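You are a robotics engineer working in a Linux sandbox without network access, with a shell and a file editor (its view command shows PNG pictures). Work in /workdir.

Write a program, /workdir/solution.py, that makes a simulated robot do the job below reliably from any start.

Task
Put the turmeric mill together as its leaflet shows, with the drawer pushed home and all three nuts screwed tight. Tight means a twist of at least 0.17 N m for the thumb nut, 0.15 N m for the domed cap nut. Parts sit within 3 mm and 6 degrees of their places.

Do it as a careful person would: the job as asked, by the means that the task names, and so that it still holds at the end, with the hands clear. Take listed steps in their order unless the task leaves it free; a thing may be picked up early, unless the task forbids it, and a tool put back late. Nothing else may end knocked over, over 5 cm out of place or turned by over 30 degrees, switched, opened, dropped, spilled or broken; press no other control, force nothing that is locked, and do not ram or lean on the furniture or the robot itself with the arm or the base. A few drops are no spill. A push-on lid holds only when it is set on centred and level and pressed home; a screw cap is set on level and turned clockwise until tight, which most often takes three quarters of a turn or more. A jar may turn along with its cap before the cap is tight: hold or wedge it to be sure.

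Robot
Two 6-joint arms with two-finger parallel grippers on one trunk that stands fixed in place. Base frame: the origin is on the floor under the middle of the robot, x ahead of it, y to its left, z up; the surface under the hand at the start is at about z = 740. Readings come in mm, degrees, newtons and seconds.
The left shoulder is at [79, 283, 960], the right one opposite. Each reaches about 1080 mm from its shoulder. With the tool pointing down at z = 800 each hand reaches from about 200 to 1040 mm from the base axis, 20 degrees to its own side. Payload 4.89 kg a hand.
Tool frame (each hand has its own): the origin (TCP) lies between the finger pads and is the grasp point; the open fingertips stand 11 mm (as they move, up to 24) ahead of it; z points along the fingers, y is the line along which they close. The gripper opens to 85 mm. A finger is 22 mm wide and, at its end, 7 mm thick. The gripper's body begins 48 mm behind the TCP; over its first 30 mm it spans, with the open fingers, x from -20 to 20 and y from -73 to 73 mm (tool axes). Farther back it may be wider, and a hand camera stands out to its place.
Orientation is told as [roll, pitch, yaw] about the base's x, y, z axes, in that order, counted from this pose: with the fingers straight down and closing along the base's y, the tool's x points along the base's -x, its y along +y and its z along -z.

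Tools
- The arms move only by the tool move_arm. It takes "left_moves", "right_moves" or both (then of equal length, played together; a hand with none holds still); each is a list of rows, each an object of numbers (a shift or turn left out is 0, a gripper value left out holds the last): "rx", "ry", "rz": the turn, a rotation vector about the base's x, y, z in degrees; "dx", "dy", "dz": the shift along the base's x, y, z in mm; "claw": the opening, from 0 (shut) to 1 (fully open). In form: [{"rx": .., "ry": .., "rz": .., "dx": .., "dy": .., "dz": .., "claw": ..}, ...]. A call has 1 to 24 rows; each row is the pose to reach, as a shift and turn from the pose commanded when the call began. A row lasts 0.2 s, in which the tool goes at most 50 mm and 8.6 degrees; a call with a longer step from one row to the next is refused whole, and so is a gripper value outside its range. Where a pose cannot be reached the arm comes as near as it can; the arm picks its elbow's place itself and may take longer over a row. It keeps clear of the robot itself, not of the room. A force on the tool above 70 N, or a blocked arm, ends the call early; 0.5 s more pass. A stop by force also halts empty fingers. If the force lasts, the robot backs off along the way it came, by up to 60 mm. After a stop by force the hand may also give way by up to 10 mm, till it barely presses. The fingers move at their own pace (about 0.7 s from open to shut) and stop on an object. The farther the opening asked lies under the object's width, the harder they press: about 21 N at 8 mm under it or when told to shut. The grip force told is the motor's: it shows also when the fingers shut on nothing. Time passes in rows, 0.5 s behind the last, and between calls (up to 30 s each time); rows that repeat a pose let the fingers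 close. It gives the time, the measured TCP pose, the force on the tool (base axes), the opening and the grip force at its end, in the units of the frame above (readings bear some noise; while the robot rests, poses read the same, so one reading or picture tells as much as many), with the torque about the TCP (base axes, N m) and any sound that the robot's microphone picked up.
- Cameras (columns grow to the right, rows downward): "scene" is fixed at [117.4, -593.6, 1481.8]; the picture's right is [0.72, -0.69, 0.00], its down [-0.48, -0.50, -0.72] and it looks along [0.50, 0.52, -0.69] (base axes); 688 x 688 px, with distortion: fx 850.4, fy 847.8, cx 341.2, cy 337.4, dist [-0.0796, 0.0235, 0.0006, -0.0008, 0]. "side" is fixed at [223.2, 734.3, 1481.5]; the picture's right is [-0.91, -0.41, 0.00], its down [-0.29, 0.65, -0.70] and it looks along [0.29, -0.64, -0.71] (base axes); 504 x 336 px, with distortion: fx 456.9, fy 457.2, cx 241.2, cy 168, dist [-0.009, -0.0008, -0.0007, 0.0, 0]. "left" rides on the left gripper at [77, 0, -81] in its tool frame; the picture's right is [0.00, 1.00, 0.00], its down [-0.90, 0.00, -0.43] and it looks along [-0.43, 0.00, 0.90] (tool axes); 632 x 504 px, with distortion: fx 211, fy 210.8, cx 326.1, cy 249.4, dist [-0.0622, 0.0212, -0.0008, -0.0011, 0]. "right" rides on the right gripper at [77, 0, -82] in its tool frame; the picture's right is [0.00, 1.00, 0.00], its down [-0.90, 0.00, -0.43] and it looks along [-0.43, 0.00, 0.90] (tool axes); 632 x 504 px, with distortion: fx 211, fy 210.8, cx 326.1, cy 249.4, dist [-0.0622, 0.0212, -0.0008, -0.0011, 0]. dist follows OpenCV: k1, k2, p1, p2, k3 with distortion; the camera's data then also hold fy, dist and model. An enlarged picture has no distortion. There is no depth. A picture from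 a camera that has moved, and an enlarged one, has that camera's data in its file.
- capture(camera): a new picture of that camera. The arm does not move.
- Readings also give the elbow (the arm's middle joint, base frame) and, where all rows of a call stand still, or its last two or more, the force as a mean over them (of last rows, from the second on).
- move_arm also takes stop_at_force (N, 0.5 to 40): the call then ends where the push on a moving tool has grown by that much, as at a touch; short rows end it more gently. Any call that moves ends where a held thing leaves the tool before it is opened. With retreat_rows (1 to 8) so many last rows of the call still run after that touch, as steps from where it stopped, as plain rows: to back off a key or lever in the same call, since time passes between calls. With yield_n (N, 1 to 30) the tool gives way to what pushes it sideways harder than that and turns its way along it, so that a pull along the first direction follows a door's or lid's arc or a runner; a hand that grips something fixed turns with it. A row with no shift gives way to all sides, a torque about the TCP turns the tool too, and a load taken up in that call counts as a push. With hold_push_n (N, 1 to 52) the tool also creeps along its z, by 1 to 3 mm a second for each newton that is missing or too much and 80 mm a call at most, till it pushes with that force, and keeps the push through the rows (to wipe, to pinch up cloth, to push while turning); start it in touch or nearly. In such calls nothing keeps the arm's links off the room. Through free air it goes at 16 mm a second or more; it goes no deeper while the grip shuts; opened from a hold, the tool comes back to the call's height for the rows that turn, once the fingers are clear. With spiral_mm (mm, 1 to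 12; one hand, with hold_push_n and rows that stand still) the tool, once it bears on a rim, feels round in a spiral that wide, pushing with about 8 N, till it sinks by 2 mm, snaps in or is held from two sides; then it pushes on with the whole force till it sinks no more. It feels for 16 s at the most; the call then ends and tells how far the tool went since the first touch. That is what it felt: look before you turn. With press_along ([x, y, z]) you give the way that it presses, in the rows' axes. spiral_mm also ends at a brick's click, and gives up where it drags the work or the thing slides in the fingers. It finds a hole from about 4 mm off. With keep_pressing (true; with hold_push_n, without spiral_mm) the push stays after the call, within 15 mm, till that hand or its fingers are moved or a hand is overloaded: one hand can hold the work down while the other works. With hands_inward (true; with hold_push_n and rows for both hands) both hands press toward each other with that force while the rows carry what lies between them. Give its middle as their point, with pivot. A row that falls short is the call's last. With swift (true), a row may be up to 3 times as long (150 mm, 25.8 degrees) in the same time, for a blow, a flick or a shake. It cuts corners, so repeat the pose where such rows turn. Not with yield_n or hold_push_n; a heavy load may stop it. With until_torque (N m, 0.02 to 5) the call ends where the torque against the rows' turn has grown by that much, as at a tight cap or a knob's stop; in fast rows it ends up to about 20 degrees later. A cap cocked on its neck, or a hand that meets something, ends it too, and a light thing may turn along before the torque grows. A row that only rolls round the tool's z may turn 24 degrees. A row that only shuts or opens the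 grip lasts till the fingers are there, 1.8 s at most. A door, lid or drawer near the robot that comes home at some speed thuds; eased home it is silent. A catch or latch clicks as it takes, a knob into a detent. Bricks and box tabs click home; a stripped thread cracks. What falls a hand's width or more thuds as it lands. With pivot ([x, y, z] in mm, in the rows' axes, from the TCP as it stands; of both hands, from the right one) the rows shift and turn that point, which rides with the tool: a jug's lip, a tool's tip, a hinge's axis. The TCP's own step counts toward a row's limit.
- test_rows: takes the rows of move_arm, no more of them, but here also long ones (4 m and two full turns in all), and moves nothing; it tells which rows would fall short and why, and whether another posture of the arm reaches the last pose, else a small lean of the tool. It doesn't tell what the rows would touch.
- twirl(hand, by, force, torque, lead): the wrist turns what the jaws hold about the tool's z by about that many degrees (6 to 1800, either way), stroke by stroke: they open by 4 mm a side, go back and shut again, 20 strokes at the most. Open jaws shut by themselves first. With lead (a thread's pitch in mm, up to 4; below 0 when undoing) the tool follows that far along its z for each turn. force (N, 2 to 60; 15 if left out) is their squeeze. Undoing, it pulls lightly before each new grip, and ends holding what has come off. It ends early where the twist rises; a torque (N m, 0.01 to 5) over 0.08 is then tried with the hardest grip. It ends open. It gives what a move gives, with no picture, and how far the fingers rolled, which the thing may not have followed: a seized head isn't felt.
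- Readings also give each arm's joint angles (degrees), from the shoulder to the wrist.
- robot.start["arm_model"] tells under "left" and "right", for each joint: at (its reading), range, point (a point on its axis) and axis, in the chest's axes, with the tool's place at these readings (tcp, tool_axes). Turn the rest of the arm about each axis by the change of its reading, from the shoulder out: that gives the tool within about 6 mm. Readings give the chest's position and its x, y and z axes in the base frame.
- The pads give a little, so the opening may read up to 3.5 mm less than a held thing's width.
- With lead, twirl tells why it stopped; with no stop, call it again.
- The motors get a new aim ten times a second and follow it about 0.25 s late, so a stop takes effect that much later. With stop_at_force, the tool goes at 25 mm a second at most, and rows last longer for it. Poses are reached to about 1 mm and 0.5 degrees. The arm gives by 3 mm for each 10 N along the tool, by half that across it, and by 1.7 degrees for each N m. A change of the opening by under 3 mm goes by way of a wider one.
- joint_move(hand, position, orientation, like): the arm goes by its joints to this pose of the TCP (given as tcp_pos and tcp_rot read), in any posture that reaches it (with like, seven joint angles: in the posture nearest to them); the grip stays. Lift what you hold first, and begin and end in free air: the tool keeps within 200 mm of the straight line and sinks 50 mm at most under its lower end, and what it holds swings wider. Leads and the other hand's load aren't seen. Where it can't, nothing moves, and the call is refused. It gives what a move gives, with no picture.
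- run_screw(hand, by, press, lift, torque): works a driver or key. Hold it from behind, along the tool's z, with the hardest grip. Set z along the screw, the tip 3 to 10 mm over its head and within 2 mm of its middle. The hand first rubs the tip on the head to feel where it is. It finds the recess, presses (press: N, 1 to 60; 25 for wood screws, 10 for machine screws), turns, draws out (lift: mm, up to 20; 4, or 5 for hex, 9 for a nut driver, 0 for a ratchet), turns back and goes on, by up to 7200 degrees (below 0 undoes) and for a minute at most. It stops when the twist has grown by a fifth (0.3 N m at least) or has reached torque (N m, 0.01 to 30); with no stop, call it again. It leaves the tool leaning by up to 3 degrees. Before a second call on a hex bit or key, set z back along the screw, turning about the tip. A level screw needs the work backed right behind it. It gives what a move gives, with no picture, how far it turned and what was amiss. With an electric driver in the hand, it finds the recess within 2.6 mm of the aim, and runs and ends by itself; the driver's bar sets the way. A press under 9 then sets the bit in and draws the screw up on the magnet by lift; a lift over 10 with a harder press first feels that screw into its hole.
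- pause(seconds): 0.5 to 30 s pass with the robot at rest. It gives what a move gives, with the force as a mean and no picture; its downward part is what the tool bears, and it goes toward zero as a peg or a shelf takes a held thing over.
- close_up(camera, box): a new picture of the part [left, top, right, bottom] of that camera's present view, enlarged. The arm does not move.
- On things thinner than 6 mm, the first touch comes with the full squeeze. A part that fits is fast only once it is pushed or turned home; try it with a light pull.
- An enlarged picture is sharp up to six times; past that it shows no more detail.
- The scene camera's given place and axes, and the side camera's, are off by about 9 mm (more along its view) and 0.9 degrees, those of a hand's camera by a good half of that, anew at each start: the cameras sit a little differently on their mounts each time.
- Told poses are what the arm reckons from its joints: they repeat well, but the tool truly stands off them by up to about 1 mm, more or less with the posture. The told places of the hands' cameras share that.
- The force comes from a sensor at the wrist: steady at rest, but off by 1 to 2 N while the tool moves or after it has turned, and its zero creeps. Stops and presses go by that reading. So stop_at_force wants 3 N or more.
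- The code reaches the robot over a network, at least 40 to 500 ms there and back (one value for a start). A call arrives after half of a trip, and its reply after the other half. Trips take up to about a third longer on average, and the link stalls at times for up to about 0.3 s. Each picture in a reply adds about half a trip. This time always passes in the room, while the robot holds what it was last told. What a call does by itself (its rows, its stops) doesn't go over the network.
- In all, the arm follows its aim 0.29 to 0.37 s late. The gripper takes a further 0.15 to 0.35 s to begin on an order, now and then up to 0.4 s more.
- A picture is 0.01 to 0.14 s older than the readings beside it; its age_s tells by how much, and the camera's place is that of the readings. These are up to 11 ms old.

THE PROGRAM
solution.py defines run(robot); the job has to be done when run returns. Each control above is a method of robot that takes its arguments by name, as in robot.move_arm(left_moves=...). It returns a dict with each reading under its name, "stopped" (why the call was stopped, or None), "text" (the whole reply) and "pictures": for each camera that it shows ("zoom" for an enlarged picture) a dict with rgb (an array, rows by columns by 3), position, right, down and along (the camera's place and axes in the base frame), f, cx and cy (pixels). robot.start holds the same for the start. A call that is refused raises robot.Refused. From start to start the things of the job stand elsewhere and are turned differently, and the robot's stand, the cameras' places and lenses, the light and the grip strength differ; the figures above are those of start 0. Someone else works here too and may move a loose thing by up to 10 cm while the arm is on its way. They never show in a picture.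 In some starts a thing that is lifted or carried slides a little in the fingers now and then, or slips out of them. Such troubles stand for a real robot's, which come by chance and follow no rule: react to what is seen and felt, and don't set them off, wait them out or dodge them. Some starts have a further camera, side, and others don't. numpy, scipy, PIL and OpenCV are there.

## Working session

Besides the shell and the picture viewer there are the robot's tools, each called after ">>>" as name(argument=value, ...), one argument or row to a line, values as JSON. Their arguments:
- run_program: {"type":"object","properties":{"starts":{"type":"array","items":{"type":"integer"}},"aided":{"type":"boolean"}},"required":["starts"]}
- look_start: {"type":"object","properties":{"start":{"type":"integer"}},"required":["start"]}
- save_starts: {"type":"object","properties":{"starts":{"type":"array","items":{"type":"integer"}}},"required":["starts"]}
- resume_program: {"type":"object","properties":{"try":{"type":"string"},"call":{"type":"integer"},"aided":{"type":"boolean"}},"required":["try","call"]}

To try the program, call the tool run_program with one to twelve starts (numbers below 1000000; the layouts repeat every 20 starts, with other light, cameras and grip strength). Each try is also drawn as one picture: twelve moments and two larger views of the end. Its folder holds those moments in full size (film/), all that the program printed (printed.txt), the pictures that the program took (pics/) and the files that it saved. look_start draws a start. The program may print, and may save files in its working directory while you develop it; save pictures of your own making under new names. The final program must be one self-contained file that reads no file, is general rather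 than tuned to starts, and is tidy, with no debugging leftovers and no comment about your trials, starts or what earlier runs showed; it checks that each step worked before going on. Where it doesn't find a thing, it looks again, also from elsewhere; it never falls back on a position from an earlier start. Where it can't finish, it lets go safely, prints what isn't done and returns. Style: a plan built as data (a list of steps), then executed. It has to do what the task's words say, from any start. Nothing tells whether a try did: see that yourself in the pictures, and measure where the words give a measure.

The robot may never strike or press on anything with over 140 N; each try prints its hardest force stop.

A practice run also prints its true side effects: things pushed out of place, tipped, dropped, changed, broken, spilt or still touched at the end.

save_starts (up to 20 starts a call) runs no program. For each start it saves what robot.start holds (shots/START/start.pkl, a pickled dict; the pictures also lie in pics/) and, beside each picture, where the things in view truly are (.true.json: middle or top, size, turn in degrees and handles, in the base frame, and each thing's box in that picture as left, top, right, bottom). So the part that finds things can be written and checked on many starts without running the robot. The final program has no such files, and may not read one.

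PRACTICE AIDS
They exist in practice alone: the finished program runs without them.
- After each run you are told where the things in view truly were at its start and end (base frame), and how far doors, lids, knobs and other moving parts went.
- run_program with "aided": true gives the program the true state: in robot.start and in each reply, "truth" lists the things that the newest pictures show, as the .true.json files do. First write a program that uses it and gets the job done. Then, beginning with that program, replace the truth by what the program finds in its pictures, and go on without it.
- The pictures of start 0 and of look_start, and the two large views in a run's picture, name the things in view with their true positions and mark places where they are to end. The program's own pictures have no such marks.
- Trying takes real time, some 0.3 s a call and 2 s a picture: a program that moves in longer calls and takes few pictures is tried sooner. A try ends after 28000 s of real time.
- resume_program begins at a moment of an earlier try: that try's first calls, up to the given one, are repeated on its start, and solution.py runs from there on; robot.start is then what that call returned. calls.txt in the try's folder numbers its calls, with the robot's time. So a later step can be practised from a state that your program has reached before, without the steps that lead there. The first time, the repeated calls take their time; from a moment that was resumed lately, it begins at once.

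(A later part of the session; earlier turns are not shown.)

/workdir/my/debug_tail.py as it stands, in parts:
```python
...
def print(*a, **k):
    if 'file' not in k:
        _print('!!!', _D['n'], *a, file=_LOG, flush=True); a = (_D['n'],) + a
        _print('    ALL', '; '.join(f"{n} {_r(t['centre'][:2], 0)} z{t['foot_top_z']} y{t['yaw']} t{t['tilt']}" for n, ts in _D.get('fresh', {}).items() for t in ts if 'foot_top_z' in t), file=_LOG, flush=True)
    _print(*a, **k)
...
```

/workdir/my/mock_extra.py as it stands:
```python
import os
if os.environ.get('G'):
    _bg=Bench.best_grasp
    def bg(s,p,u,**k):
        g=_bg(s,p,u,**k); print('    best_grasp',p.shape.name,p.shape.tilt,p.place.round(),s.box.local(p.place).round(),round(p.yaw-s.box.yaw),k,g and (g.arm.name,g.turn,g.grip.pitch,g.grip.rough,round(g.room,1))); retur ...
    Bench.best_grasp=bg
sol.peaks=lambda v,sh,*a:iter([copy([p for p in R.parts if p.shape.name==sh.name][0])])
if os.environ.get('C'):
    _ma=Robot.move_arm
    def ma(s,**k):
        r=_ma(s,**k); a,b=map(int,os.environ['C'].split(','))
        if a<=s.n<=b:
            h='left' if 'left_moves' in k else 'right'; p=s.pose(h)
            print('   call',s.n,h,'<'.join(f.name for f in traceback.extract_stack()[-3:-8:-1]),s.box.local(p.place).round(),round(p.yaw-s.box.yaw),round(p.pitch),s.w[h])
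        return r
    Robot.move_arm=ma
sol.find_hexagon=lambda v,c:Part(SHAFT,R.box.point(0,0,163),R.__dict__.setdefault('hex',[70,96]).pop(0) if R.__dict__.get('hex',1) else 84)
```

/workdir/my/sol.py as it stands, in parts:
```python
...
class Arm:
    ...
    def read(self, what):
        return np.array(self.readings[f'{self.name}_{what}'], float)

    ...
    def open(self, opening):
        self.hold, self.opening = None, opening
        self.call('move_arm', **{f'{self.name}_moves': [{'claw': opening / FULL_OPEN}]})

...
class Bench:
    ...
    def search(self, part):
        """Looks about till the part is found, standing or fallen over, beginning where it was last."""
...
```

>>> run_program(
  starts=[80,81,82,83,89,90,93,94,95,96,97,98],
  aided=true,
)

```text
start 80: the program ran to its end; ended at 799 s after 388 calls; force stops 0; side effects: none; picture: runs/028_start80/film.png
truly, at the start (base frame, mm): mill box middle [568.0, -17.0, 787.0], turned -97.0 degrees; mill drawer middle [603.0, 161.0, 761.0], turned -9.0 degrees; ring burr middle [437.0, 213.0, 755.0], turned 56.0 degrees; burr shaft middle [729.0, 121.0, 803.0], turned -95.0 degrees; mill hopper middle [541.0, -196.0, 766.0], turned -96.0 degrees; hopper lid middle [547.0, 312.0, 753.0], turned 160.0 degrees; grind collar middle [708.0, 204.0, 746.0], turned -127.0 degrees; mill crank middle [701.0, -150.0, 758.0], turned 114.0 degrees; thumb nut middle [357.0, -22.0, 748.0], turned 46.0 degrees; thumb nut middle [415.0, -140.0, 748.0], turned 44.0 degrees; domed cap nut middle [446.0, 17.0, 750.0], turned -54.0 degrees; day turntable middle [590.0, -425.0, 767.0], turned -90.0 degrees
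truly, at the end (base frame, mm): mill box middle [568.0, -17.0, 787.0], turned -97.0 degrees; mill drawer middle [537.0, -14.0, 773.0], turned -97.0 degrees; ring burr middle [568.0, -17.0, 815.0], turned 49.0 degrees; burr shaft middle [569.0, -18.0, 863.0], turned -99.0 degrees; mill hopper middle [568.0, -18.0, 844.0], turned -97.0 degrees; hopper lid middle [568.0, -18.0, 876.0], turned 153.0 degrees; grind collar middle [569.0, -18.0, 896.0], turned -133.0 degrees; mill crank middle [565.0, -56.0, 922.0], turned -96.0 degrees; thumb nut middle [519.0, 45.0, 830.0], turned 20.0 degrees; thumb nut middle [617.0, -80.0, 830.0], turned -133.0 degrees; domed cap nut middle [569.0, -18.0, 924.0], turned 0.0 degrees; day turntable middle [590.0, -425.0, 767.0], turned -90.0 degrees; carousel foot middle [590.0, -640.0, 815.0], turned -90.0 degrees; bearing ring middle [725.0, -515.0, 746.0], turned -90.0 degrees; column sleeve middle [722.0, -592.0, 764.0], turned -90.0 degrees; ginger shot bottle middle [615.0, -768.0, 782.0], turned -99.0 degrees
45 Could not slide the drawer in: the drawer caught on the box.
388 The mill is put together.

start 81: the program ran to its end; ended at 949 s after 400 calls; force stops 0; side effects: none; picture: runs/028_start81/film.png
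truly, at the start (base frame, mm): mill box middle [606.0, -118.0, 787.0], turned -94.0 degrees; mill drawer middle [636.0, 84.0, 761.0], turned -75.0 degrees; ring burr middle [755.0, 79.0, 755.0], turned -18.0 degrees; burr shaft middle [777.0, -25.0, 803.0], turned -71.0 degrees; mill hopper middle [646.0, -311.0, 766.0], turned -92.0 degrees; hopper lid middle [389.0, 64.0, 753.0], turned -94.0 degrees; grind collar middle [422.0, -142.0, 746.0], turned -90.0 degrees; mill crank middle [753.0, -231.0, 758.0], turned -86.0 degrees; thumb nut middle [721.0, -8.0, 748.0], turned -147.0 degrees; thumb nut middle [722.0, -88.0, 748.0], turned -50.0 degrees; domed cap nut middle [486.0, -241.0, 750.0], turned -75.0 degrees; day turntable middle [640.0, -525.0, 767.0], turned -90.0 degrees; bearing ring middle [775.0, -615.0, 746.0], turned -90.0 degrees
truly, at the end (base frame, mm): mill box middle [606.0, -118.0, 787.0], turned -94.0 degrees; mill drawer middle [575.0, -116.0, 773.0], turned -94.0 degrees; ring burr middle [607.0, -118.0, 815.0], turned -22.0 degrees; burr shaft middle [606.0, -117.0, 863.0], turned 88.0 degrees; mill hopper middle [606.0, -118.0, 844.0], turned -94.0 degrees; hopper lid middle [606.0, -118.0, 876.0], turned -98.0 degrees; grind collar middle [606.0, -118.0, 896.0], turned -97.0 degrees; mill crank middle [604.0, -155.0, 922.0], turned -93.0 degrees; thumb nut middle [554.0, -58.0, 830.0], turned -167.0 degrees; thumb nut middle [658.0, -178.0, 830.0], turned -59.0 degrees; domed cap nut middle [606.0, -117.0, 924.0], turned 21.0 degrees; day turntable middle [640.0, -525.0, 767.0], turned -90.0 degrees; carousel foot middle [640.0, -740.0, 815.0], turned -90.0 degrees
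400 The mill is put together.

start 82: the program ran to its end; ended at 925 s after 397 calls; force stops 0; side effects: none; picture: runs/028_start82/film.png
truly, at the start (base frame, mm): mill box middle [649.0, -73.0, 787.0], turned -92.0 degrees; mill drawer middle [523.0, 79.0, 761.0], turned -103.0 degrees; ring burr middle [790.0, -34.0, 755.0], turned 120.0 degrees; burr shaft middle [730.0, 87.0, 803.0], turned -88.0 degrees; mill hopper middle [708.0, -275.0, 766.0], turned -93.0 degrees; hopper lid middle [552.0, 232.0, 753.0], turned -168.0 degrees; grind collar middle [802.0, 108.0, 746.0], turned -23.0 degrees; mill crank middle [830.0, -215.0, 758.0], turned -113.0 degrees; thumb nut middle [495.0, -290.0, 748.0], turned -5.0 degrees; thumb nut middle [561.0, -223.0, 748.0], turned -71.0 degrees; domed cap nut middle [510.0, -116.0, 750.0], turned -145.0 degrees; day turntable middle [690.0, -475.0, 767.0], turned -90.0 degrees
truly, at the end (base frame, mm): mill box middle [649.0, -73.0, 787.0], turned -92.0 degrees; mill drawer middle [617.0, -72.0, 773.0], turned -92.0 degrees; ring burr middle [649.0, -73.0, 815.0], turned 118.0 degrees; burr shaft middle [649.0, -73.0, 863.0], turned 92.0 degrees; mill hopper middle [648.0, -73.0, 844.0], turned -92.0 degrees; hopper lid middle [649.0, -73.0, 876.0], turned -169.0 degrees; grind collar middle [649.0, -73.0, 896.0], turned -26.0 degrees; mill crank middle [648.0, -112.0, 922.0], turned -92.0 degrees; thumb nut middle [595.0, -15.0, 830.0], turned -7.0 degrees; thumb nut middle [703.0, -132.0, 830.0], turned 140.0 degrees; domed cap nut middle [649.0, -73.0, 924.0], turned -8.0 degrees; day turntable middle [690.0, -475.0, 767.0], turned -90.0 degrees; carousel foot middle [690.0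, -690.0, 815.0], turned -90.0 degrees
397 The mill is put together.

start 83: the program ran to its end; ended at 1572 s after 811 calls; force stops 0; side effects: none; picture: runs/028_start83/film.png
truly, at the start (base frame, mm): mill box middle [668.0, -109.0, 787.0], turned -103.0 degrees; mill drawer middle [702.0, 63.0, 761.0], turned 167.0 degrees; ring burr middle [491.0, -2.0, 755.0], turned -20.0 degrees; burr shaft middle [807.0, -51.0, 803.0], turned -121.0 degrees; mill hopper middle [702.0, -303.0, 766.0], turned -90.0 degrees; hopper lid middle [674.0, 198.0, 753.0], turned -154.0 degrees; grind collar middle [578.0, 79.0, 746.0], turned -53.0 degrees; mill crank middle [818.0, -227.0, 758.0], turned -76.0 degrees; thumb nut middle [550.0, -337.0, 748.0], turned -21.0 degrees; thumb nut middle [498.0, -175.0, 748.0], turned 51.0 degrees; domed cap nut middle [519.0, -71.0, 750.0], turned 166.0 degrees
truly, at the end (base frame, mm): mill box middle [668.0, -109.0, 787.0], turned -103.0 degrees; mill drawer middle [637.0, -102.0, 773.0], turned -103.0 degrees; ring burr middle [670.0, -110.0, 825.0], turned 74.0 degrees; burr shaft middle [807.0, -51.0, 803.0], turned -121.0 degrees; mill hopper middle [702.0, -303.0, 766.0], turned -90.0 degrees; hopper lid middle [674.0, 198.0, 753.0], turned -154.0 degrees; grind collar middle [578.0, 79.0, 746.0], turned -53.0 degrees; mill crank middle [750.0, 43.0, 758.0], turned 59.0 degrees; thumb nut middle [550.0, -337.0, 748.0], turned -21.0 degrees; thumb nut middle [498.0, -175.0, 748.0], turned 51.0 degrees; domed cap nut middle [430.0, -70.0, 750.0], turned 162.0 degrees; day turntable middle [690.0, -525.0, 767.0], turned -90.0 degrees
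42 Could not slide the drawer in: the drawer has slid in the fingers.
53 Could not slide the drawer in: the drawer has slipped out of the fingers.
86 Could not set the ring burr in: the ring burr has slid in the fingers.
96 Could not set the ring burr in: the ring burr has slipped out of the fingers.
300 Could not set the ring burr in: the ring burr could not be taken.
554 Could not set the ring burr in: the ring burr could not be taken.
808 Could not set the ring burr in: the ring burr could not be taken.
811 Not done: set the ring burr in; stand the burr shaft in it; set the hopper on its studs; screw the first thumb nut tight; screw the second thumb nut tight; put the lid on; put the collar on; put the crank on; screw the cap nut tight; point the crank as the leaflet shows.

start 89: the program ran to its end; ended at 816 s after 363 calls; force stops 0; side effects: none; picture: runs/028_start89/film.png
truly, at the start (base frame, mm): mill box middle [467.0, -67.0, 787.0], turned -88.0 degrees; mill drawer middle [540.0, 65.0, 761.0], turned 88.0 degrees; ring burr middle [429.0, 231.0, 755.0], turned 155.0 degrees; burr shaft middle [647.0, -3.0, 803.0], turned -69.0 degrees; mill hopper middle [648.0, -264.0, 766.0], turned -105.0 degrees; hopper lid middle [574.0, 230.0, 753.0], turned 108.0 degrees; grind collar middle [411.0, 144.0, 746.0], turned 84.0 degrees; mill crank middle [711.0, -104.0, 758.0], turned -98.0 degrees; thumb nut middle [636.0, 96.0, 748.0], turned 66.0 degrees; thumb nut middle [490.0, -175.0, 748.0], turned -61.0 degrees; domed cap nut middle [533.0, -243.0, 750.0], turned -62.0 degrees; day turntable middle [590.0, -475.0, 767.0], turned -90.0 degrees; bearing ring middle [725.0, -565.0, 746.0], turned -90.0 degrees; column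 sleeve middle [722.0, -642.0, 764.0], turned -90.0 degrees; mill leaflet middle [873.0, -126.0, 873.0], turned -88.0 degrees; carousel foot middle [590.0, -690.0, 815.0], turned -90.0 degrees
truly, at the end (base frame, mm): mill box middle [467.0, -67.0, 787.0], turned -89.0 degrees; mill drawer middle [435.0, -68.0, 773.0], turned -89.0 degrees; ring burr middle [466.0, -67.0, 815.0], turned 156.0 degrees; burr shaft middle [468.0, -67.0, 863.0], turned 93.0 degrees; mill hopper middle [467.0, -67.0, 844.0], turned -89.0 degrees; hopper lid middle [467.0, -67.0, 876.0], turned 109.0 degrees; grind collar middle [467.0, -67.0, 896.0], turned 84.0 degrees; mill crank middle [469.0, -106.0, 922.0], turned -89.0 degrees; thumb nut middle [410.0, -12.0, 830.0], turned 51.0 degrees; thumb nut middle [524.0, -122.0, 830.0], turned 13.0 degrees; domed cap nut middle [468.0, -67.0, 924.0], turned 21.0 degrees; day turntable middle [590.0, -475.0, 767.0], turned -90.0 degrees; carousel foot middle [590.0, -690.0, 815.0], turned -90.0 degrees; bearing ring middle [725.0, -565.0, 746.0], turned -90.0 degrees; column sleeve middle [722.0, -642.0, 764.0], turned -90.0 degrees; compress cloth middle [772.0, 575.0, 749.0], its own corners [[662.0, 719.0, 741.0], [856.0, 717.0, 744.0], [868.0, 447.0, 741.0], [669.0, 439.0, 741.0]], 45% lying open
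363 The mill is put together.

start 90: the program ran to its end; ended at 857 s after 402 calls; force stops 0; side effects: none; picture: runs/028_start90/film.png
truly, at the start (base frame, mm): mill box middle [459.0, -49.0, 787.0], turned 72.0 degrees; mill drawer middle [642.0, 54.0, 761.0], turned 113.0 degrees; ring burr middle [786.0, 135.0, 755.0], turned -92.0 degrees; burr shaft middle [751.0, 47.0, 803.0], turned -110.0 degrees; mill hopper middle [623.0, -314.0, 766.0], turned -82.0 degrees; hopper lid middle [508.0, 151.0, 753.0], turned 16.0 degrees; grind collar middle [653.0, -53.0, 746.0], turned 177.0 degrees; mill crank middle [746.0, -321.0, 758.0], turned -80.0 degrees; thumb nut middle [440.0, -269.0, 748.0], turned 99.0 degrees; thumb nut middle [535.0, -457.0, 748.0], turned 31.0 degrees; domed cap nut middle [487.0, -375.0, 750.0], turned -119.0 degrees; day turntable middle [690.0, -525.0, 767.0], turned -90.0 degrees; bearing ring middle [825.0, -615.0, 746.0], turned -90.0 degrees; column sleeve middle [822.0, -692.0, 764.0], turned -90.0 degrees; carousel foot middle [690.0, -740.0, 815.0], turned -90.0 degrees
truly, at the end (base frame, mm): mill box middle [459.0, -49.0, 787.0], turned 72.0 degrees; mill drawer middle [489.0, -59.0, 773.0], turned 72.0 degrees; ring burr middle [459.0, -49.0, 815.0], turned -95.0 degrees; burr shaft middle [458.0, -48.0, 863.0], turned -107.0 degrees; mill hopper middle [459.0, -49.0, 844.0], turned -108.0 degrees; hopper lid middle [459.0, -49.0, 876.0], turned 13.0 degrees; grind collar middle [459.0, -49.0, 896.0], turned 175.0 degrees; mill crank middle [470.0, -12.0, 922.0], turned 73.0 degrees; thumb nut middle [496.0, -119.0, 830.0], turned -80.0 degrees; thumb nut middle [423.0, 21.0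, 830.0], turned 60.0 degrees; domed cap nut middle [458.0, -48.0, 924.0], turned 142.0 degrees; day turntable middle [690.0, -525.0, 767.0], turned -90.0 degrees
306 Could not put the crank on: the crank has slipped out of the fingers.
402 The mill is put together.

start 93: the program ran to its end; ended at 912 s after 397 calls; force stops 0; side effects: none; picture: runs/028_start93/film.png
truly, at the start (base frame, mm): mill box middle [663.0, -26.0, 787.0], turned 72.0 degrees; mill drawer middle [774.0, 136.0, 761.0], turned 98.0 degrees; ring burr middle [651.0, 160.0, 755.0], turned -106.0 degrees; burr shaft middle [792.0, 47.0, 803.0], turned -80.0 degrees; mill hopper middle [743.0, -248.0, 766.0], turned -107.0 degrees; hopper lid middle [613.0, 283.0, 753.0], turned 45.0 degrees; grind collar middle [789.0, 271.0, 746.0], turned 135.0 degrees; mill crank middle [567.0, -247.0, 758.0], turned 51.0 degrees; thumb nut middle [830.0, -13.0, 748.0], turned -10.0 degrees; thumb nut middle [590.0, 105.0, 748.0], turned -83.0 degrees; domed cap nut middle [469.0, -203.0, 750.0], turned 163.0 degrees; day turntable middle [690.0, -475.0, 767.0], turned -90.0 degrees
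truly, at the end (base frame, mm): mill box middle [663.0, -26.0, 787.0], turned 72.0 degrees; mill drawer middle [693.0, -35.0, 773.0], turned 72.0 degrees; ring burr middle [663.0, -25.0, 815.0], turned -109.0 degrees; burr shaft middle [662.0, -25.0, 863.0], turned -108.0 degrees; mill hopper middle [663.0, -26.0, 844.0], turned -108.0 degrees; hopper lid middle [663.0, -26.0, 876.0], turned 42.0 degrees; grind collar middle [663.0, -25.0, 896.0], turned 130.0 degrees; mill crank middle [674.0, 12.0, 922.0], turned 71.0 degrees; thumb nut middle [626.0, 45.0, 830.0], turned -70.0 degrees; thumb nut middle [699.0, -96.0, 830.0], turned 99.0 degrees; domed cap nut middle [662.0, -25.0, 924.0], turned 68.0 degrees; day turntable middle [690.0, -475.0, 767.0], turned -90.0 degrees; carousel foot middle [690.0, -690.0, 815.0], turned -90.0 degrees
196 Could not screw the second thumb nut tight: the thumb nut has slid in the fingers.
397 The mill is put together.

start 94: the program ran to its end; ended at 883 s after 394 calls; force stops 0; side effects: none; picture: runs/028_start94/film.png
truly, at the start (base frame, mm): mill box middle [507.0, 39.0, 787.0], turned -85.0 degrees; mill drawer middle [562.0, 329.0, 761.0], turned 105.0 degrees; ring burr middle [531.0, 174.0, 755.0], turned -19.0 degrees; burr shaft middle [708.0, 246.0, 803.0], turned -56.0 degrees; mill hopper middle [682.0, -89.0, 766.0], turned -96.0 degrees; hopper lid middle [747.0, 355.0, 753.0], turned 120.0 degrees; grind collar middle [822.0, 172.0, 746.0], turned 80.0 degrees; mill crank middle [814.0, -67.0, 758.0], turned 104.0 degrees; thumb nut middle [852.0, -168.0, 748.0], turned 127.0 degrees; thumb nut middle [752.0, 80.0, 748.0], turned 122.0 degrees; domed cap nut middle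 [642.0, 36.0, 750.0], turned 131.0 degrees; day turntable middle [690.0, -325.0, 767.0], turned -90.0 degrees
truly, at the end (base frame, mm): mill box middle [506.0, 39.0, 787.0], turned -85.0 degrees; mill drawer middle [475.0, 36.0, 773.0], turned -85.0 degrees; ring burr middle [506.0, 39.0, 815.0], turned -15.0 degrees; burr shaft middle [506.0, 39.0, 863.0], turned 155.0 degrees; mill hopper middle [506.0, 39.0, 844.0], turned -85.0 degrees; hopper lid middle [506.0, 39.0, 876.0], turned 125.0 degrees; grind collar middle [506.0, 38.0, 896.0], turned 85.0 degrees; mill crank middle [509.0, 1.0, 922.0], turned -84.0 degrees; thumb nut middle [567.0, -12.0, 830.0], turned -74.0 degrees; thumb nut middle [446.0, 90.0, 830.0], turned 107.0 degrees; domed cap nut middle [506.0, 39.0, 924.0], turned 152.0 degrees; carousel foot middle [690.0, -540.0, 815.0], turned -90.0 degrees; day turntable middle [690.0, -325.0, 767.0], turned -90.0 degrees; ginger shot bottle middle [715.0, -668.0, 782.0], turned -99.0 degrees
108 Could not screw the first thumb nut tight: the thumb nut has slid in the fingers.
394 The mill is put together.

start 95: the program ran to its end; ended at 894 s after 397 calls; force stops 0; side effects: none; picture: runs/028_start95/film.png
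truly, at the start (base frame, mm): mill box middle [619.0, -29.0, 787.0], turned 178.0 degrees; mill drawer middle [681.0, 164.0, 761.0], turned -65.0 degrees; ring burr middle [587.0, 317.0, 755.0], turned -75.0 degrees; burr shaft middle [787.0, 126.0, 803.0], turned -65.0 degrees; mill hopper middle [658.0, -219.0, 766.0], turned -95.0 degrees; hopper lid middle [518.0, 187.0, 753.0], turned -36.0 degrees; grind collar middle [799.0, 14.0, 746.0], turned -94.0 degrees; mill crank middle [817.0, -83.0, 758.0], turned -78.0 degrees; thumb nut middle [739.0, -77.0, 748.0], turned 43.0 degrees; thumb nut middle [792.0, -247.0, 748.0], turned 145.0 degrees; domed cap nut middle [467.0, -95.0, 750.0], turned 51.0 degrees
truly, at the end (base frame, mm): mill box middle [618.0, -29.0, 787.0], turned 178.0 degrees; mill drawer middle [619.0, 3.0, 773.0], turned 178.0 degrees; ring burr middle [618.0, -29.0, 815.0], turned -78.0 degrees; burr shaft middle [618.0, -28.0, 863.0], turned 2.0 degrees; mill hopper middle [618.0, -29.0, 844.0], turned 178.0 degrees; hopper lid middle [618.0, -29.0, 876.0], turned -38.0 degrees; grind collar middle [617.0, -29.0, 896.0], turned -96.0 degrees; mill crank middle [579.0, -27.0, 922.0], turned 178.0 degrees; thumb nut middle [676.0, 25.0, 830.0], turned 107.0 degrees; thumb nut middle [560.0, -83.0, 830.0], turned -118.0 degrees; domed cap nut middle [617.0, -28.0, 924.0], turned 99.0 degrees; day turntable middle [690.0, -425.0, 767.0], turned -90.0 degrees; carousel foot middle [690.0, -640.0, 815.0], turned -90.0 degrees
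397 The mill is put together.

start 96: the program ran to its end; ended at 887 s after 418 calls; force stops 0; side effects: none; picture: runs/028_start96/film.png
truly, at the start (base frame, mm): mill box middle [619.0, 119.0, 787.0], turned -101.0 degrees; mill drawer middle [518.0, 280.0, 761.0], turned 87.0 degrees; ring burr middle [716.0, 282.0, 755.0], turned 18.0 degrees; burr shaft middle [748.0, 202.0, 803.0], turned -75.0 degrees; mill hopper middle [606.0, -97.0, 766.0], turned -115.0 degrees; hopper lid middle [720.0, 417.0, 753.0], turned 53.0 degrees; grind collar middle [419.0, 162.0, 746.0], turned -64.0 degrees; mill crank middle [751.0, -84.0, 758.0], turned -85.0 degrees; thumb nut middle [444.0, 52.0, 748.0], turned 97.0 degrees; thumb nut middle [418.0, 6.0, 748.0], turned 8.0 degrees; domed cap nut middle [469.0, -253.0, 750.0], turned -9.0 degrees; day turntable middle [640.0, -325.0, 767.0], turned -90.0 degrees
truly, at the end (base frame, mm): mill box middle [618.0, 119.0, 787.0], turned -101.0 degrees; mill drawer middle [587.0, 125.0, 773.0], turned -101.0 degrees; ring burr middle [619.0, 119.0, 815.0], turned 22.0 degrees; burr shaft middle [618.0, 119.0, 863.0], turned 78.0 degrees; mill hopper middle [618.0, 119.0, 844.0], turned -101.0 degrees; hopper lid middle [619.0, 119.0, 876.0], turned 56.0 degrees; grind collar middle [619.0, 119.0, 896.0], turned -61.0 degrees; mill crank middle [611.0, 82.0, 922.0], turned -101.0 degrees; thumb nut middle [662.0, 53.0, 830.0], turned -64.0 degrees; thumb nut middle [575.0, 185.0, 830.0], turned 59.0 degrees; domed cap nut middle [618.0, 119.0, 924.0], turned 90.0 degrees; carousel foot middle [640.0, -540.0, 815.0], turned -90.0 degrees; day turntable middle [640.0, -325.0, 767.0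], turned -90.0 degrees; ginger shot bottle middle [665.0, -668.0, 782.0], turned -99.0 degrees; column sleeve middle [772.0, -492.0, 764.0], turned -90.0 degrees; turmeric shot bottle middle [665.0, -736.0, 782.0], turned -88.0 degrees
418 The mill is put together.

start 97: the program ran to its end; ended at 854 s after 411 calls; force stops 0; side effects: none; picture: runs/028_start97/film.png
truly, at the start (base frame, mm): mill box middle [631.0, -18.0, 787.0], turned -86.0 degrees; mill drawer middle [633.0, 289.0, 761.0], turned 168.0 degrees; ring burr middle [497.0, 101.0, 755.0], turned 112.0 degrees; burr shaft middle [643.0, 133.0, 803.0], turned -75.0 degrees; mill hopper middle [631.0, -223.0, 766.0], turned -81.0 degrees; hopper lid middle [763.0, 309.0, 753.0], turned 45.0 degrees; grind collar middle [454.0, 190.0, 746.0], turned -119.0 degrees; mill crank middle [759.0, -146.0, 758.0], turned -89.0 degrees; thumb nut middle [745.0, 22.0, 748.0], turned 7.0 degrees; thumb nut middle [745.0, -254.0, 748.0], turned 178.0 degrees; domed cap nut middle [503.0, -94.0, 750.0], turned -52.0 degrees; day turntable middle [640.0, -425.0, 767.0], turned -90.0 degrees; bearing ring middle [775.0, -515.0, 746.0], turned -90.0 degrees; column sleeve middle [772.0, -592.0, 764.0], turned -90.0 degrees; mill leaflet middle [897.0, -10.0, 873.0], turned -94.0 degrees; carousel foot middle [640.0, -640.0, 815.0], turned -90.0 degrees
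truly, at the end (base frame, mm): mill box middle [631.0, -19.0, 787.0], turned -87.0 degrees; mill drawer middle [599.0, -21.0, 773.0], turned -87.0 degrees; ring burr middle [630.0, -19.0, 815.0], turned 115.0 degrees; burr shaft middle [632.0, -19.0, 863.0], turned 90.0 degrees; mill hopper middle [630.0, -18.0, 844.0], turned -87.0 degrees; hopper lid middle [631.0, -19.0, 876.0], turned 46.0 degrees; grind collar middle [631.0, -19.0, 896.0], turned -115.0 degrees; mill crank middle [633.0, -58.0, 922.0], turned -88.0 degrees; thumb nut middle [690.0, -71.0, 830.0], turned -177.0 degrees; thumb nut middle [571.0, 34.0, 830.0], turned -178.0 degrees; domed cap nut middle [632.0, -19.0, 924.0], turned 84.0 degrees; day turntable middle [640.0, -425.0, 767.0], turned -90.0 degrees; carousel foot middle [640.0, -640.0, 815.0], turned -90.0 degrees; bearing ring middle [775.0, -515.0, 746.0], turned -90.0 degrees; column sleeve middle [772.0, -592.0, 764.0], turned -90.0 degrees
411 The mill is put together.

start 98: the program ran to its end; ended at 1062 s after 523 calls; force stops 0; side effects: none; picture: runs/028_start98/film.png
truly, at the start (base frame, mm): mill box middle [668.0, -58.0, 787.0], turned -92.0 degrees; mill drawer middle [497.0, -171.0, 761.0], turned 37.0 degrees; ring burr middle [557.0, 178.0, 755.0], turned 35.0 degrees; burr shaft middle [814.0, -52.0, 803.0], turned -75.0 degrees; mill hopper middle [679.0, -266.0, 766.0], turned -74.0 degrees; hopper lid middle [723.0, 225.0, 753.0], turned -122.0 degrees; grind collar middle [534.0, 13.0, 746.0], turned -134.0 degrees; mill crank middle [797.0, -264.0, 758.0], turned -92.0 degrees; thumb nut middle [848.0, -264.0, 748.0], turned -16.0 degrees; thumb nut middle [530.0,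 -59.0, 748.0], turned 76.0 degrees; domed cap nut middle [474.0, -298.0, 750.0], turned -2.0 degrees; day turntable middle [690.0, -475.0, 767.0], turned -90.0 degrees; bearing ring middle [825.0, -565.0, 746.0], turned -90.0 degrees; carousel foot middle [690.0, -690.0, 815.0], turned -90.0 degrees; column sleeve middle [822.0, -642.0, 764.0], turned -90.0 degrees
truly, at the end (base frame, mm): mill box middle [668.0, -58.0, 787.0], turned -92.0 degrees; mill drawer middle [636.0, -57.0, 773.0], turned -92.0 degrees; ring burr middle [668.0, -57.0, 815.0], turned 120.0 degrees; burr shaft middle [668.0, -57.0, 863.0], turned 89.0 degrees; mill hopper middle [668.0, -58.0, 844.0], turned -92.0 degrees; hopper lid middle [668.0, -58.0, 876.0], turned -124.0 degrees; grind collar middle [668.0, -58.0, 896.0], turned -121.0 degrees; mill crank middle [667.0, -95.0, 922.0], turned -92.0 degrees; thumb nut middle [722.0, -116.0, 830.0], turned 161.0 degrees; thumb nut middle [614.0, 0.0, 830.0], turned 88.0 degrees; domed cap nut middle [668.0, -57.0, 924.0], turned -157.0 degrees; day turntable middle [690.0, -475.0, 767.0], turned -90.0 degrees; carousel foot middle [690.0, -690.0, 815.0], turned -90.0 degrees
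39 Could not slide the drawer in: the drawer has slipped out of the fingers.
53 Could not slide the drawer in: the drawer has slid in the fingers.
84 Could not set the ring burr in: the ring burr has slipped out of the fingers.
127 Could not set the ring burr in: the ring burr did not go in.
138 Could not set the ring burr in: the ring burr has slid in the fingers.
139 Could not set the ring burr in: the ring burr has slipped out of the fingers.
367 Could not put the collar on: the collar has slipped out of the fingers.
396 Could not put the crank on: the crank has slipped out of the fingers.
449 Could not screw the cap nut tight: the cap nut has slipped out of the fingers.
523 The mill is put together.
```

```bash
cd /workdir/my; grep -v 'close_up' ../runs/028_start83/log.txt | sed -n '/^9[1-9] /,/^125 /p' | sed 's/, /,/g; s/ F \[.*T \[[^]]*\]//' | cut -c1-170 | head -52; python3 rd.py -w520 a.jpg 3 028_start83:$(grep close_up ../runs/028_start83/log.txt | awk '$1>96{print $1}' | head -6 | paste -sd,)
```

```text
91 217.4 l move<travel<pick<fetch 2  [669.7,30.4,856.4] [0.2,-0.1,-97.6] w 66.3 0.1  
    measure ring burr [670.0,30.4,740.3] yaw 92.2 score 0.88 ERR [0.0,-0.6,0.3] yaw 0.0 tilt 0 moved [0.2,0.4,0.0] 0.0
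93 219.1 l move<pick<fetch<fit 2  [669.7,30.5,856.5] [0.2,-0.1,-97.6] w 66.3 0.0  
94 223.1 l move<pick<fetch<fit 15 {'stop_at_force': 5} [670.0,30.1,781.7] [0.2,-0.1,-97.6] w 66.3 0.0  
95 225.4 l shut<pick<fetch<fit 1  [670.0,30.1,781.7] [-0.1,0.3,-97.6] w 46.9 43.0  
96 228.6 l move<travel<insert<fit 11  [667.1,-110.4,878.8] [0.1,0.2,-97.6] w 0.0 15.0 STOP ['stopped in row 11 (left hand): the held thing left the tool; the commanded po
      held ERR [-2.9,-1.1,39.4] yaw 0.0 tilt 35
!!! 96 Could not set the ring burr in: the ring burr has slipped out of the fingers.
    ALL mill box [668.0,-109.0] z[740.0,834.0] y-103.0 t0; mill drawer [637.0,-102.0] z[752.0,795.0] y-103.0 t0; ring burr [670.0,-109.0] z[798.0,853.0] y74.0 t35; burr s
97 230.2 l open<recover 1  [667.9,-110.2,876.4] [0.0,0.2,-97.6] w 56.4 0.0  
98 231.9 l move<recover 4  [668.1,-110.2,977.6] [0.0,0.2,-97.6] w 56.4 0.1  
99 235.7 l move<travel<more_views<search 14  [726.1,-39.7,1038.6] [-0.1,0.0,-0.1] w 85.3 0.2  
    find_part ring burr -> None
101 240.0 l move<travel<park<travel 14  [450.3,469.7,1038.6] [-0.1,-0.1,-0.1] w 85.3 0.2  
102 244.3 r move<travel<inspect<search 17  [869.2,-400.1,859.7] [-0.1,0.1,-90.1] w 85.3 0.2  
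    find_resting view 103 ring burr -> tilt 90 ring burr [897.1,-315.4,740.9] yaw 102.0 score 0.34 ERR [227.1,-205.4,-58.1] yaw 28.0 tilt 33
104 248.5 r move<travel<pick<make_room 2  [868.9,-400.2,903.3] [-0.1,0.1,-90.1] w 85.3 0.1  
105 251.3 r move<travel<pick<make_room 9  [814.4,-212.9,842.6] [0.0,-0.1,-77.2] w 32.3 0.1  
    measure crank [809.1,-189.9,740.9] yaw 284.4 score 0.77 ERR [0.4,-0.2,0.9] yaw 0.4 tilt 0 moved [0.1,-0.3,0.0] 1.5
107 253.1 r move<pick<make_room<fetch 2  [814.5,-213.1,842.4] [0.0,-0.1,-75.6] w 32.3 0.0  
108 257.2 r move<pick<make_room<fetch 16 {'stop_at_force': 5} [815.3,-213.1,767.4] [0.0,-0.1,-75.6] w 32.3 0.1  
109 258.9 r shut<pick<make_room<fetch 1  [815.3,-213.1,767.3] [0.0,-0.2,-75.6] w 13.9 42.6  
110 264.7 r move<travel<set_down<make_room 24  [782.3,31.1,909.4] [-0.2,-0.2,59.2] w 13.9 43.0  
      held ERR [0.8,-0.6,0.9] yaw 0.2 tilt 0
111 266.4 r move<travel<set_down<make_room 4  [782.9,31.2,792.1] [-0.2,-0.2,59.2] w 13.9 43.0  
      held ERR [0.4,-0.5,0.6] yaw 0.2 tilt 0
112 270.1 r move<set_down<make_room<fetch 14 {'stop_at_force': 4} [782.6,31.0,767.3] [-0.2,-0.2,59.2] w 13.9 43.0 STOP ['stopped in row 14 (right hand): the force on the 
      held ERR [1.1,0.3,0.8] yaw 0.2 tilt 0
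113 271.8 r open<let_go<set_down<make_room 1  [782.6,31.0,767.3] [0.1,0.2,59.2] w 32.0 0.0  
114 273.4 r move<set_down<make_room<fetch 3  [782.3,30.9,842.3] [0.0,0.2,59.2] w 32.0 0.0  
115 275.3 r move<travel<pick<make_room 3  [782.5,31.1,929.8] [0.1,0.2,59.7] w 32.0 0.1  
116 278.8 r move<travel<pick<make_room 13  [897.0,-315.7,853.7] [-0.1,0.1,22.0] w 66.0 0.0  
    measure ring burr [897.0,-319.2,740.9] yaw 88.0 score 0.44 ERR [227.0,-209.2,-58.1] yaw 14.0 tilt 33 moved [-0.1,-3.8,0.0] -14.0
118 280.9 r move<pick<make_room<fetch 3  [896.6,-319.1,853.6] [-0.1,0.1,7.8] w 66.0 0.1  
119 283.1 r move<pick<make_room<fetch 16 {'stop_at_force': 5} [896.5,-318.9,828.8] [0.0,0.1,7.9] w 66.0 0.1 STOP ['stopped in row 7 (right hand): the force on the tool ch
120 284.4 r move<pick<make_room<fetch 2  [897.0,-319.2,854.1] [-0.1,0.1,7.9] w 66.0 0.0  
121 286.3 r move<travel<pick<make_room 3  [897.4,-319.2,924.1] [-0.1,0.1,8.4] w 66.0 0.1  
122 289.6 r move<travel<pick<make_room 12  [895.1,-321.6,852.1] [-0.3,-30.1,58.4] w 66.0 0.0  
    measure ring burr [900.8,-326.5,740.9] yaw 90.6 score 0.26 ERR [230.8,-216.5,-58.1] yaw 16.6 tilt 33 moved [3.8,-7.3,0.0] 2.5
124 291.9 r move<travel<more_views<search 4  [895.4,-321.5,969.0] [-0.1,-30.0,58.3] w 66.0 0.0  
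125 294.8 r move<travel<more_views<search 10  [909.2,-323.8,1040.3] [-0.1,-0.1,-0.1] w 84.7 0.1  
```

View /workdir/my/a.jpg

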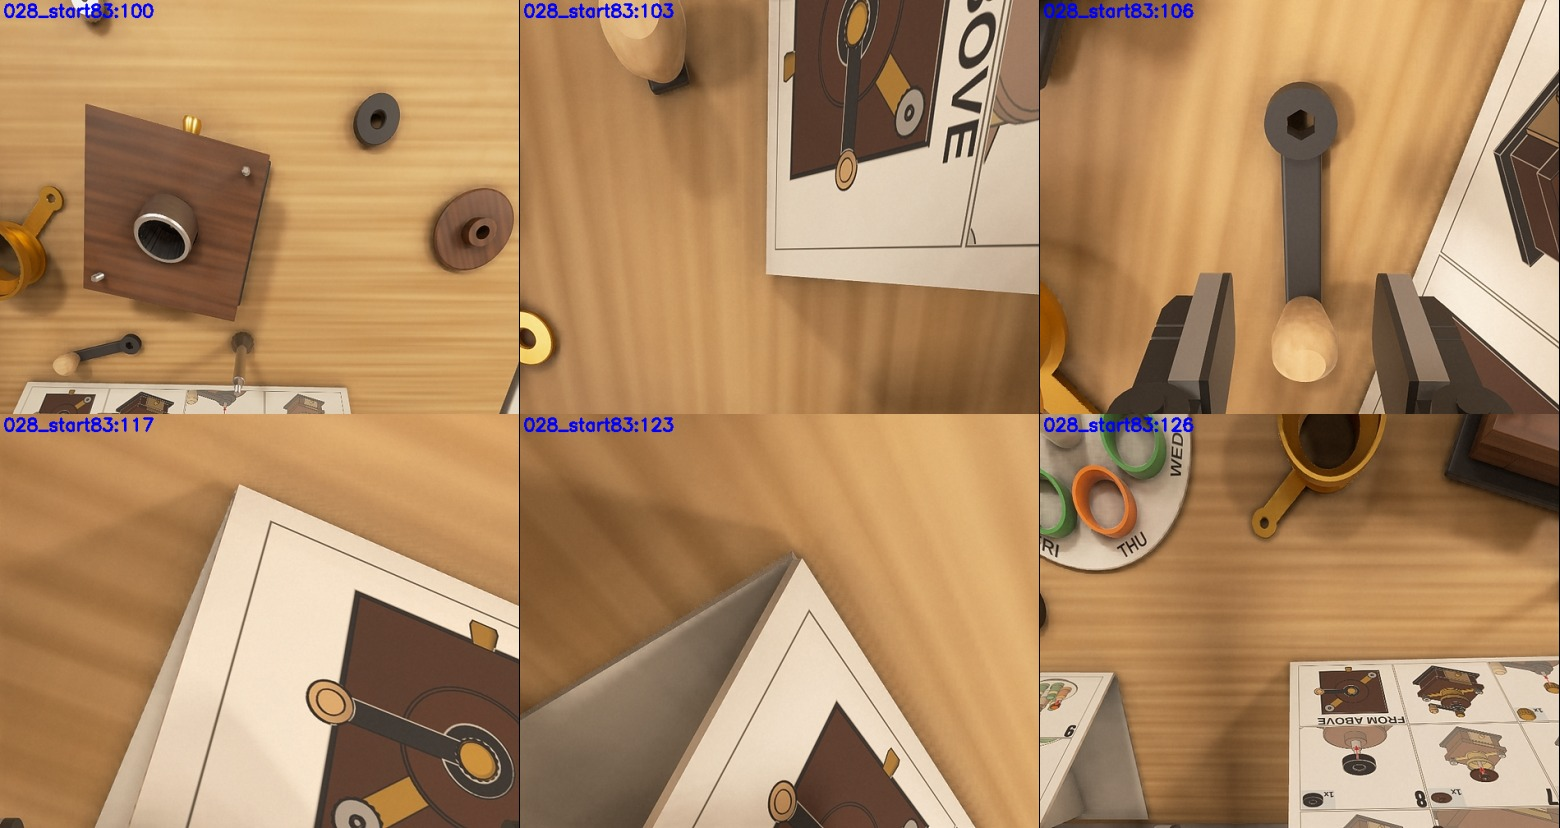

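```bash
cd /workdir/my; cat > slips2.py <<'EOF'
import glob,re,sys,numpy as np
rows={}
for d in sorted(glob.glob('/workdir/runs/0*_start*')):
    r=int(d.split('/')[-1][:3])
    if r<17: continue
    try: L=open(d+'/log.txt').read().split('\n')
    except: continue
    box=None
    for i,l in enumerate(L):
        m=re.search(r'(?:measure|calibrate .*\]) box \[([-\d.]+), ([-\d.]+)',l)
        if m: box=np.array([float(m[1]),float(m[2])])
        m=re.match(r'!!! (\d+) Could not (.*): the (.*) has slipped out',l)
        if m and box is not None:
            mv=next((x for x in L[i-1:i-4:-1] if re.match(r'\d+ [\d.]+ [lr] move',x)),'')
            z=re.search(r'\[([-\d. ,]+)\]',mv); p=np.array(eval(z[0]))
            held=next((x for x in L[i-1:i-3:-1] if 'held ERR' in x),'')
            t=re.search(r'held ERR (\[.*\]) yaw (\S+) tilt (\d+)',held)
            land=np.hypot(*(p[:2]-np.array(eval(t[1]))[:2]-box)) if t else -1
            if 'set_down' not in mv: rows.setdefault(m[3],[]).append((round(np.hypot(*(p[:2]-box))),round(land)))
for k,v in rows.items(): print(k,sorted(v))
EOF
python3 slips2.py; grep -h 'find_resting' ../runs/0{19,2}*_start*/log.txt | grep -v None | sed 's/.*view [0-9]* \(.*\) -> tilt \([0-9.]*\).*score \([0-9.]*\) ERR \[\([-0-9.]*\), \([-0-9.]*\),.*/\1;\2;\3;\4;\5/' | awk -F';' 'NF==5{ok=($4*$4+$5*$5<2500)?"ok":"FALSE"; k=$1" "($2>0?"fallen":"up")" "ok; a[k]=a[k]" "$3} END{for(k in a) print k":"substr(a[k],1,150)}' | sort
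```

```text
ring burr [(1, 2), (70, 162), (88, 185), (126, 299), (177, 268), (199, 338), (217, 266)]
thumb nut [(77, 115), (77, 119), (79, 169), (106, 117), (124, 139), (125, 148), (130, 146), (147, 181), (178, 181), (189, 197), (194, 325), (196, 256)]
burr shaft [(100, 157), (119, 152), (140, 182), (183, 213)]
cap nut [(0, 640), (73, 218), (93, 108), (129, 214), (153, 151), (248, 253), (308, 306)]
crank [(24, 136), (91, 102), (157, 164), (171, 129), (174, 202), (181, 219), (186, 229), (195, 213), (209, 146), (247, 246), (247, 267), (382, 346)]
drawer [(103, 195), (119, 193), (135, 138), (144, 169), (146, 168), (149, 188), (160, 243), (188, 229), (190, 243), (206, 232)]
lid [(293, 304), (320, 322), (383, 380)]
hopper [(246, 267), (247, 258), (252, 260)]
collar [(1, 162)]
burr shaft fallen ok: 0.50
burr shaft up ok: 0.51 0.63
cap nut fallen ok: 0.62 0.98 0.98 0.98
cap nut up ok: 0.85 0.83 0.81 0.89 0.85 0.95 0.84 0.81 0.84
collar up ok: 0.91 0.93 0.90 0.90
crank fallen ok: 0.88 0.96 0.94 0.72 0.85
crank up ok: 0.95 0.84 0.87 0.92 0.48 0.46 0.48 0.47 0.47 0.46 0.47 0.47 0.47 0.46 0.46 0.47 0.48 0.47 0.49 0.46 0.46 0.49 0.47 0.46 0.49 0.49 0.49 0.46 0.48 0.49
drawer up ok: 0.83 0.43 0.36 0.80 0.63 0.78 0.85 0.96 0.91 0.95 0.90 0.67 0.98
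hopper fallen ok: 0.84 0.89 0.79
hopper up ok: 0.98 0.98 0.93 0.99 0.98 0.98
lid up ok: 0.92 0.92 0.97 0.93
ring burr fallen FALSE: 0.34 0.48 0.51 0.52 0.51 0.52 0.52 0.52 0.52 0.51 0.51 0.52 0.52 0.52 0.52 0.53 0.52 0.52 0.51 0.52 0.52 0.51 0.51 0.51 0.52 0.53 0.47 0.52 0.52 0.51
ring burr up ok: 0.99 0.91 1.00 1.00 1.00
thumb nut fallen FALSE: 0.58
thumb nut fallen ok: 0.40 0.70 0.66 0.70
thumb nut up ok: 1.00 0.99 1.00 1.00 0.98 0.99 1.00 1.00 0.98 1.00 0.95 0.96 1.00 0.99 0.98
```

```bash
cd /workdir/my; grep -n 'find_resting\|find_strays\|unhidden\|def look_at\|def measure\|sol\.[a-z_]* *=' mock.py | cut -c1-260; sed -n 84,96p mock.py | cut -c1-260
```

```text
129:def measure(view,guess,mask,slack=3,hand=None):
139:sol.find_strays=lambda view,shape,others,base:[p.place+[4,3,0] for p in unknown(shape,others) if inview([view],p)]
140:sol.find_resting=lambda view,shape,near,others,*a:next((copy(p) for p in unknown(shape,others) if gap(p.place,near)<20),None)
141:sol.measure=measure; sol.find_part=find_part; sol.find_box=lambda *a:Part(BOX,R.box.place.copy(),wrap(R.box.yaw,90),.9)
142:sol.calibrate=lambda *a:(np.zeros(6),sol.find_box()); sol.support=lambda *a:(1,1); sol.map_clutter=lambda *a:R.clutter
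143:sol.opening_contrast=lambda v,f:1. if abs(wrap(f.yaw-R.box.yaw))<10 else 0
144:sol.View.unhidden=lambda *a:None
152:sol.attempt=att
                if H and H.part.shape.tilt and s.pose(h).pitch<H.pitch-10 and not (A.hold and A.hold.rough):
                    T=H.tipped(); H.part.shape=T.part.shape; H=s.held[h]=replace(T,part=H.part)
                if H and not roll: s.carried+=dp
                if H and H.part.shape.name in s.drops and s.carried>s.drops[H.part.shape.name]:
                    pt=H.part; del s.drops[pt.shape.name]; pt.shape=s.rng.choice(pt.shape.rests[1:] or pt.shape.rests); pt.yaw=s.rng.uniform(-180,180)
                    ob=np.vstack([s.clutter]+[q.world(q.shape.solid) for q in s.parts if q is not pt])
                    for k in range(500):
                        pt.place=at_height(s.pos[h]+s.rng.normal(size=3)*60,740)
                        if clearance(pt.world(pt.shape.solid*[1,1,0]),ob)>3 and pt.place[0]>250: break
                    print('   drop',pt.shape.name,pt.shape.tilt,pt.place.round(),round(pt.yaw))
                    s.held[h]=None; s.w[h]=0; return s.reply('the held thing left the tool')
                if H:
                    q=H.part_at(s.pose(h)); pt=H.part; skip=[pt]
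```

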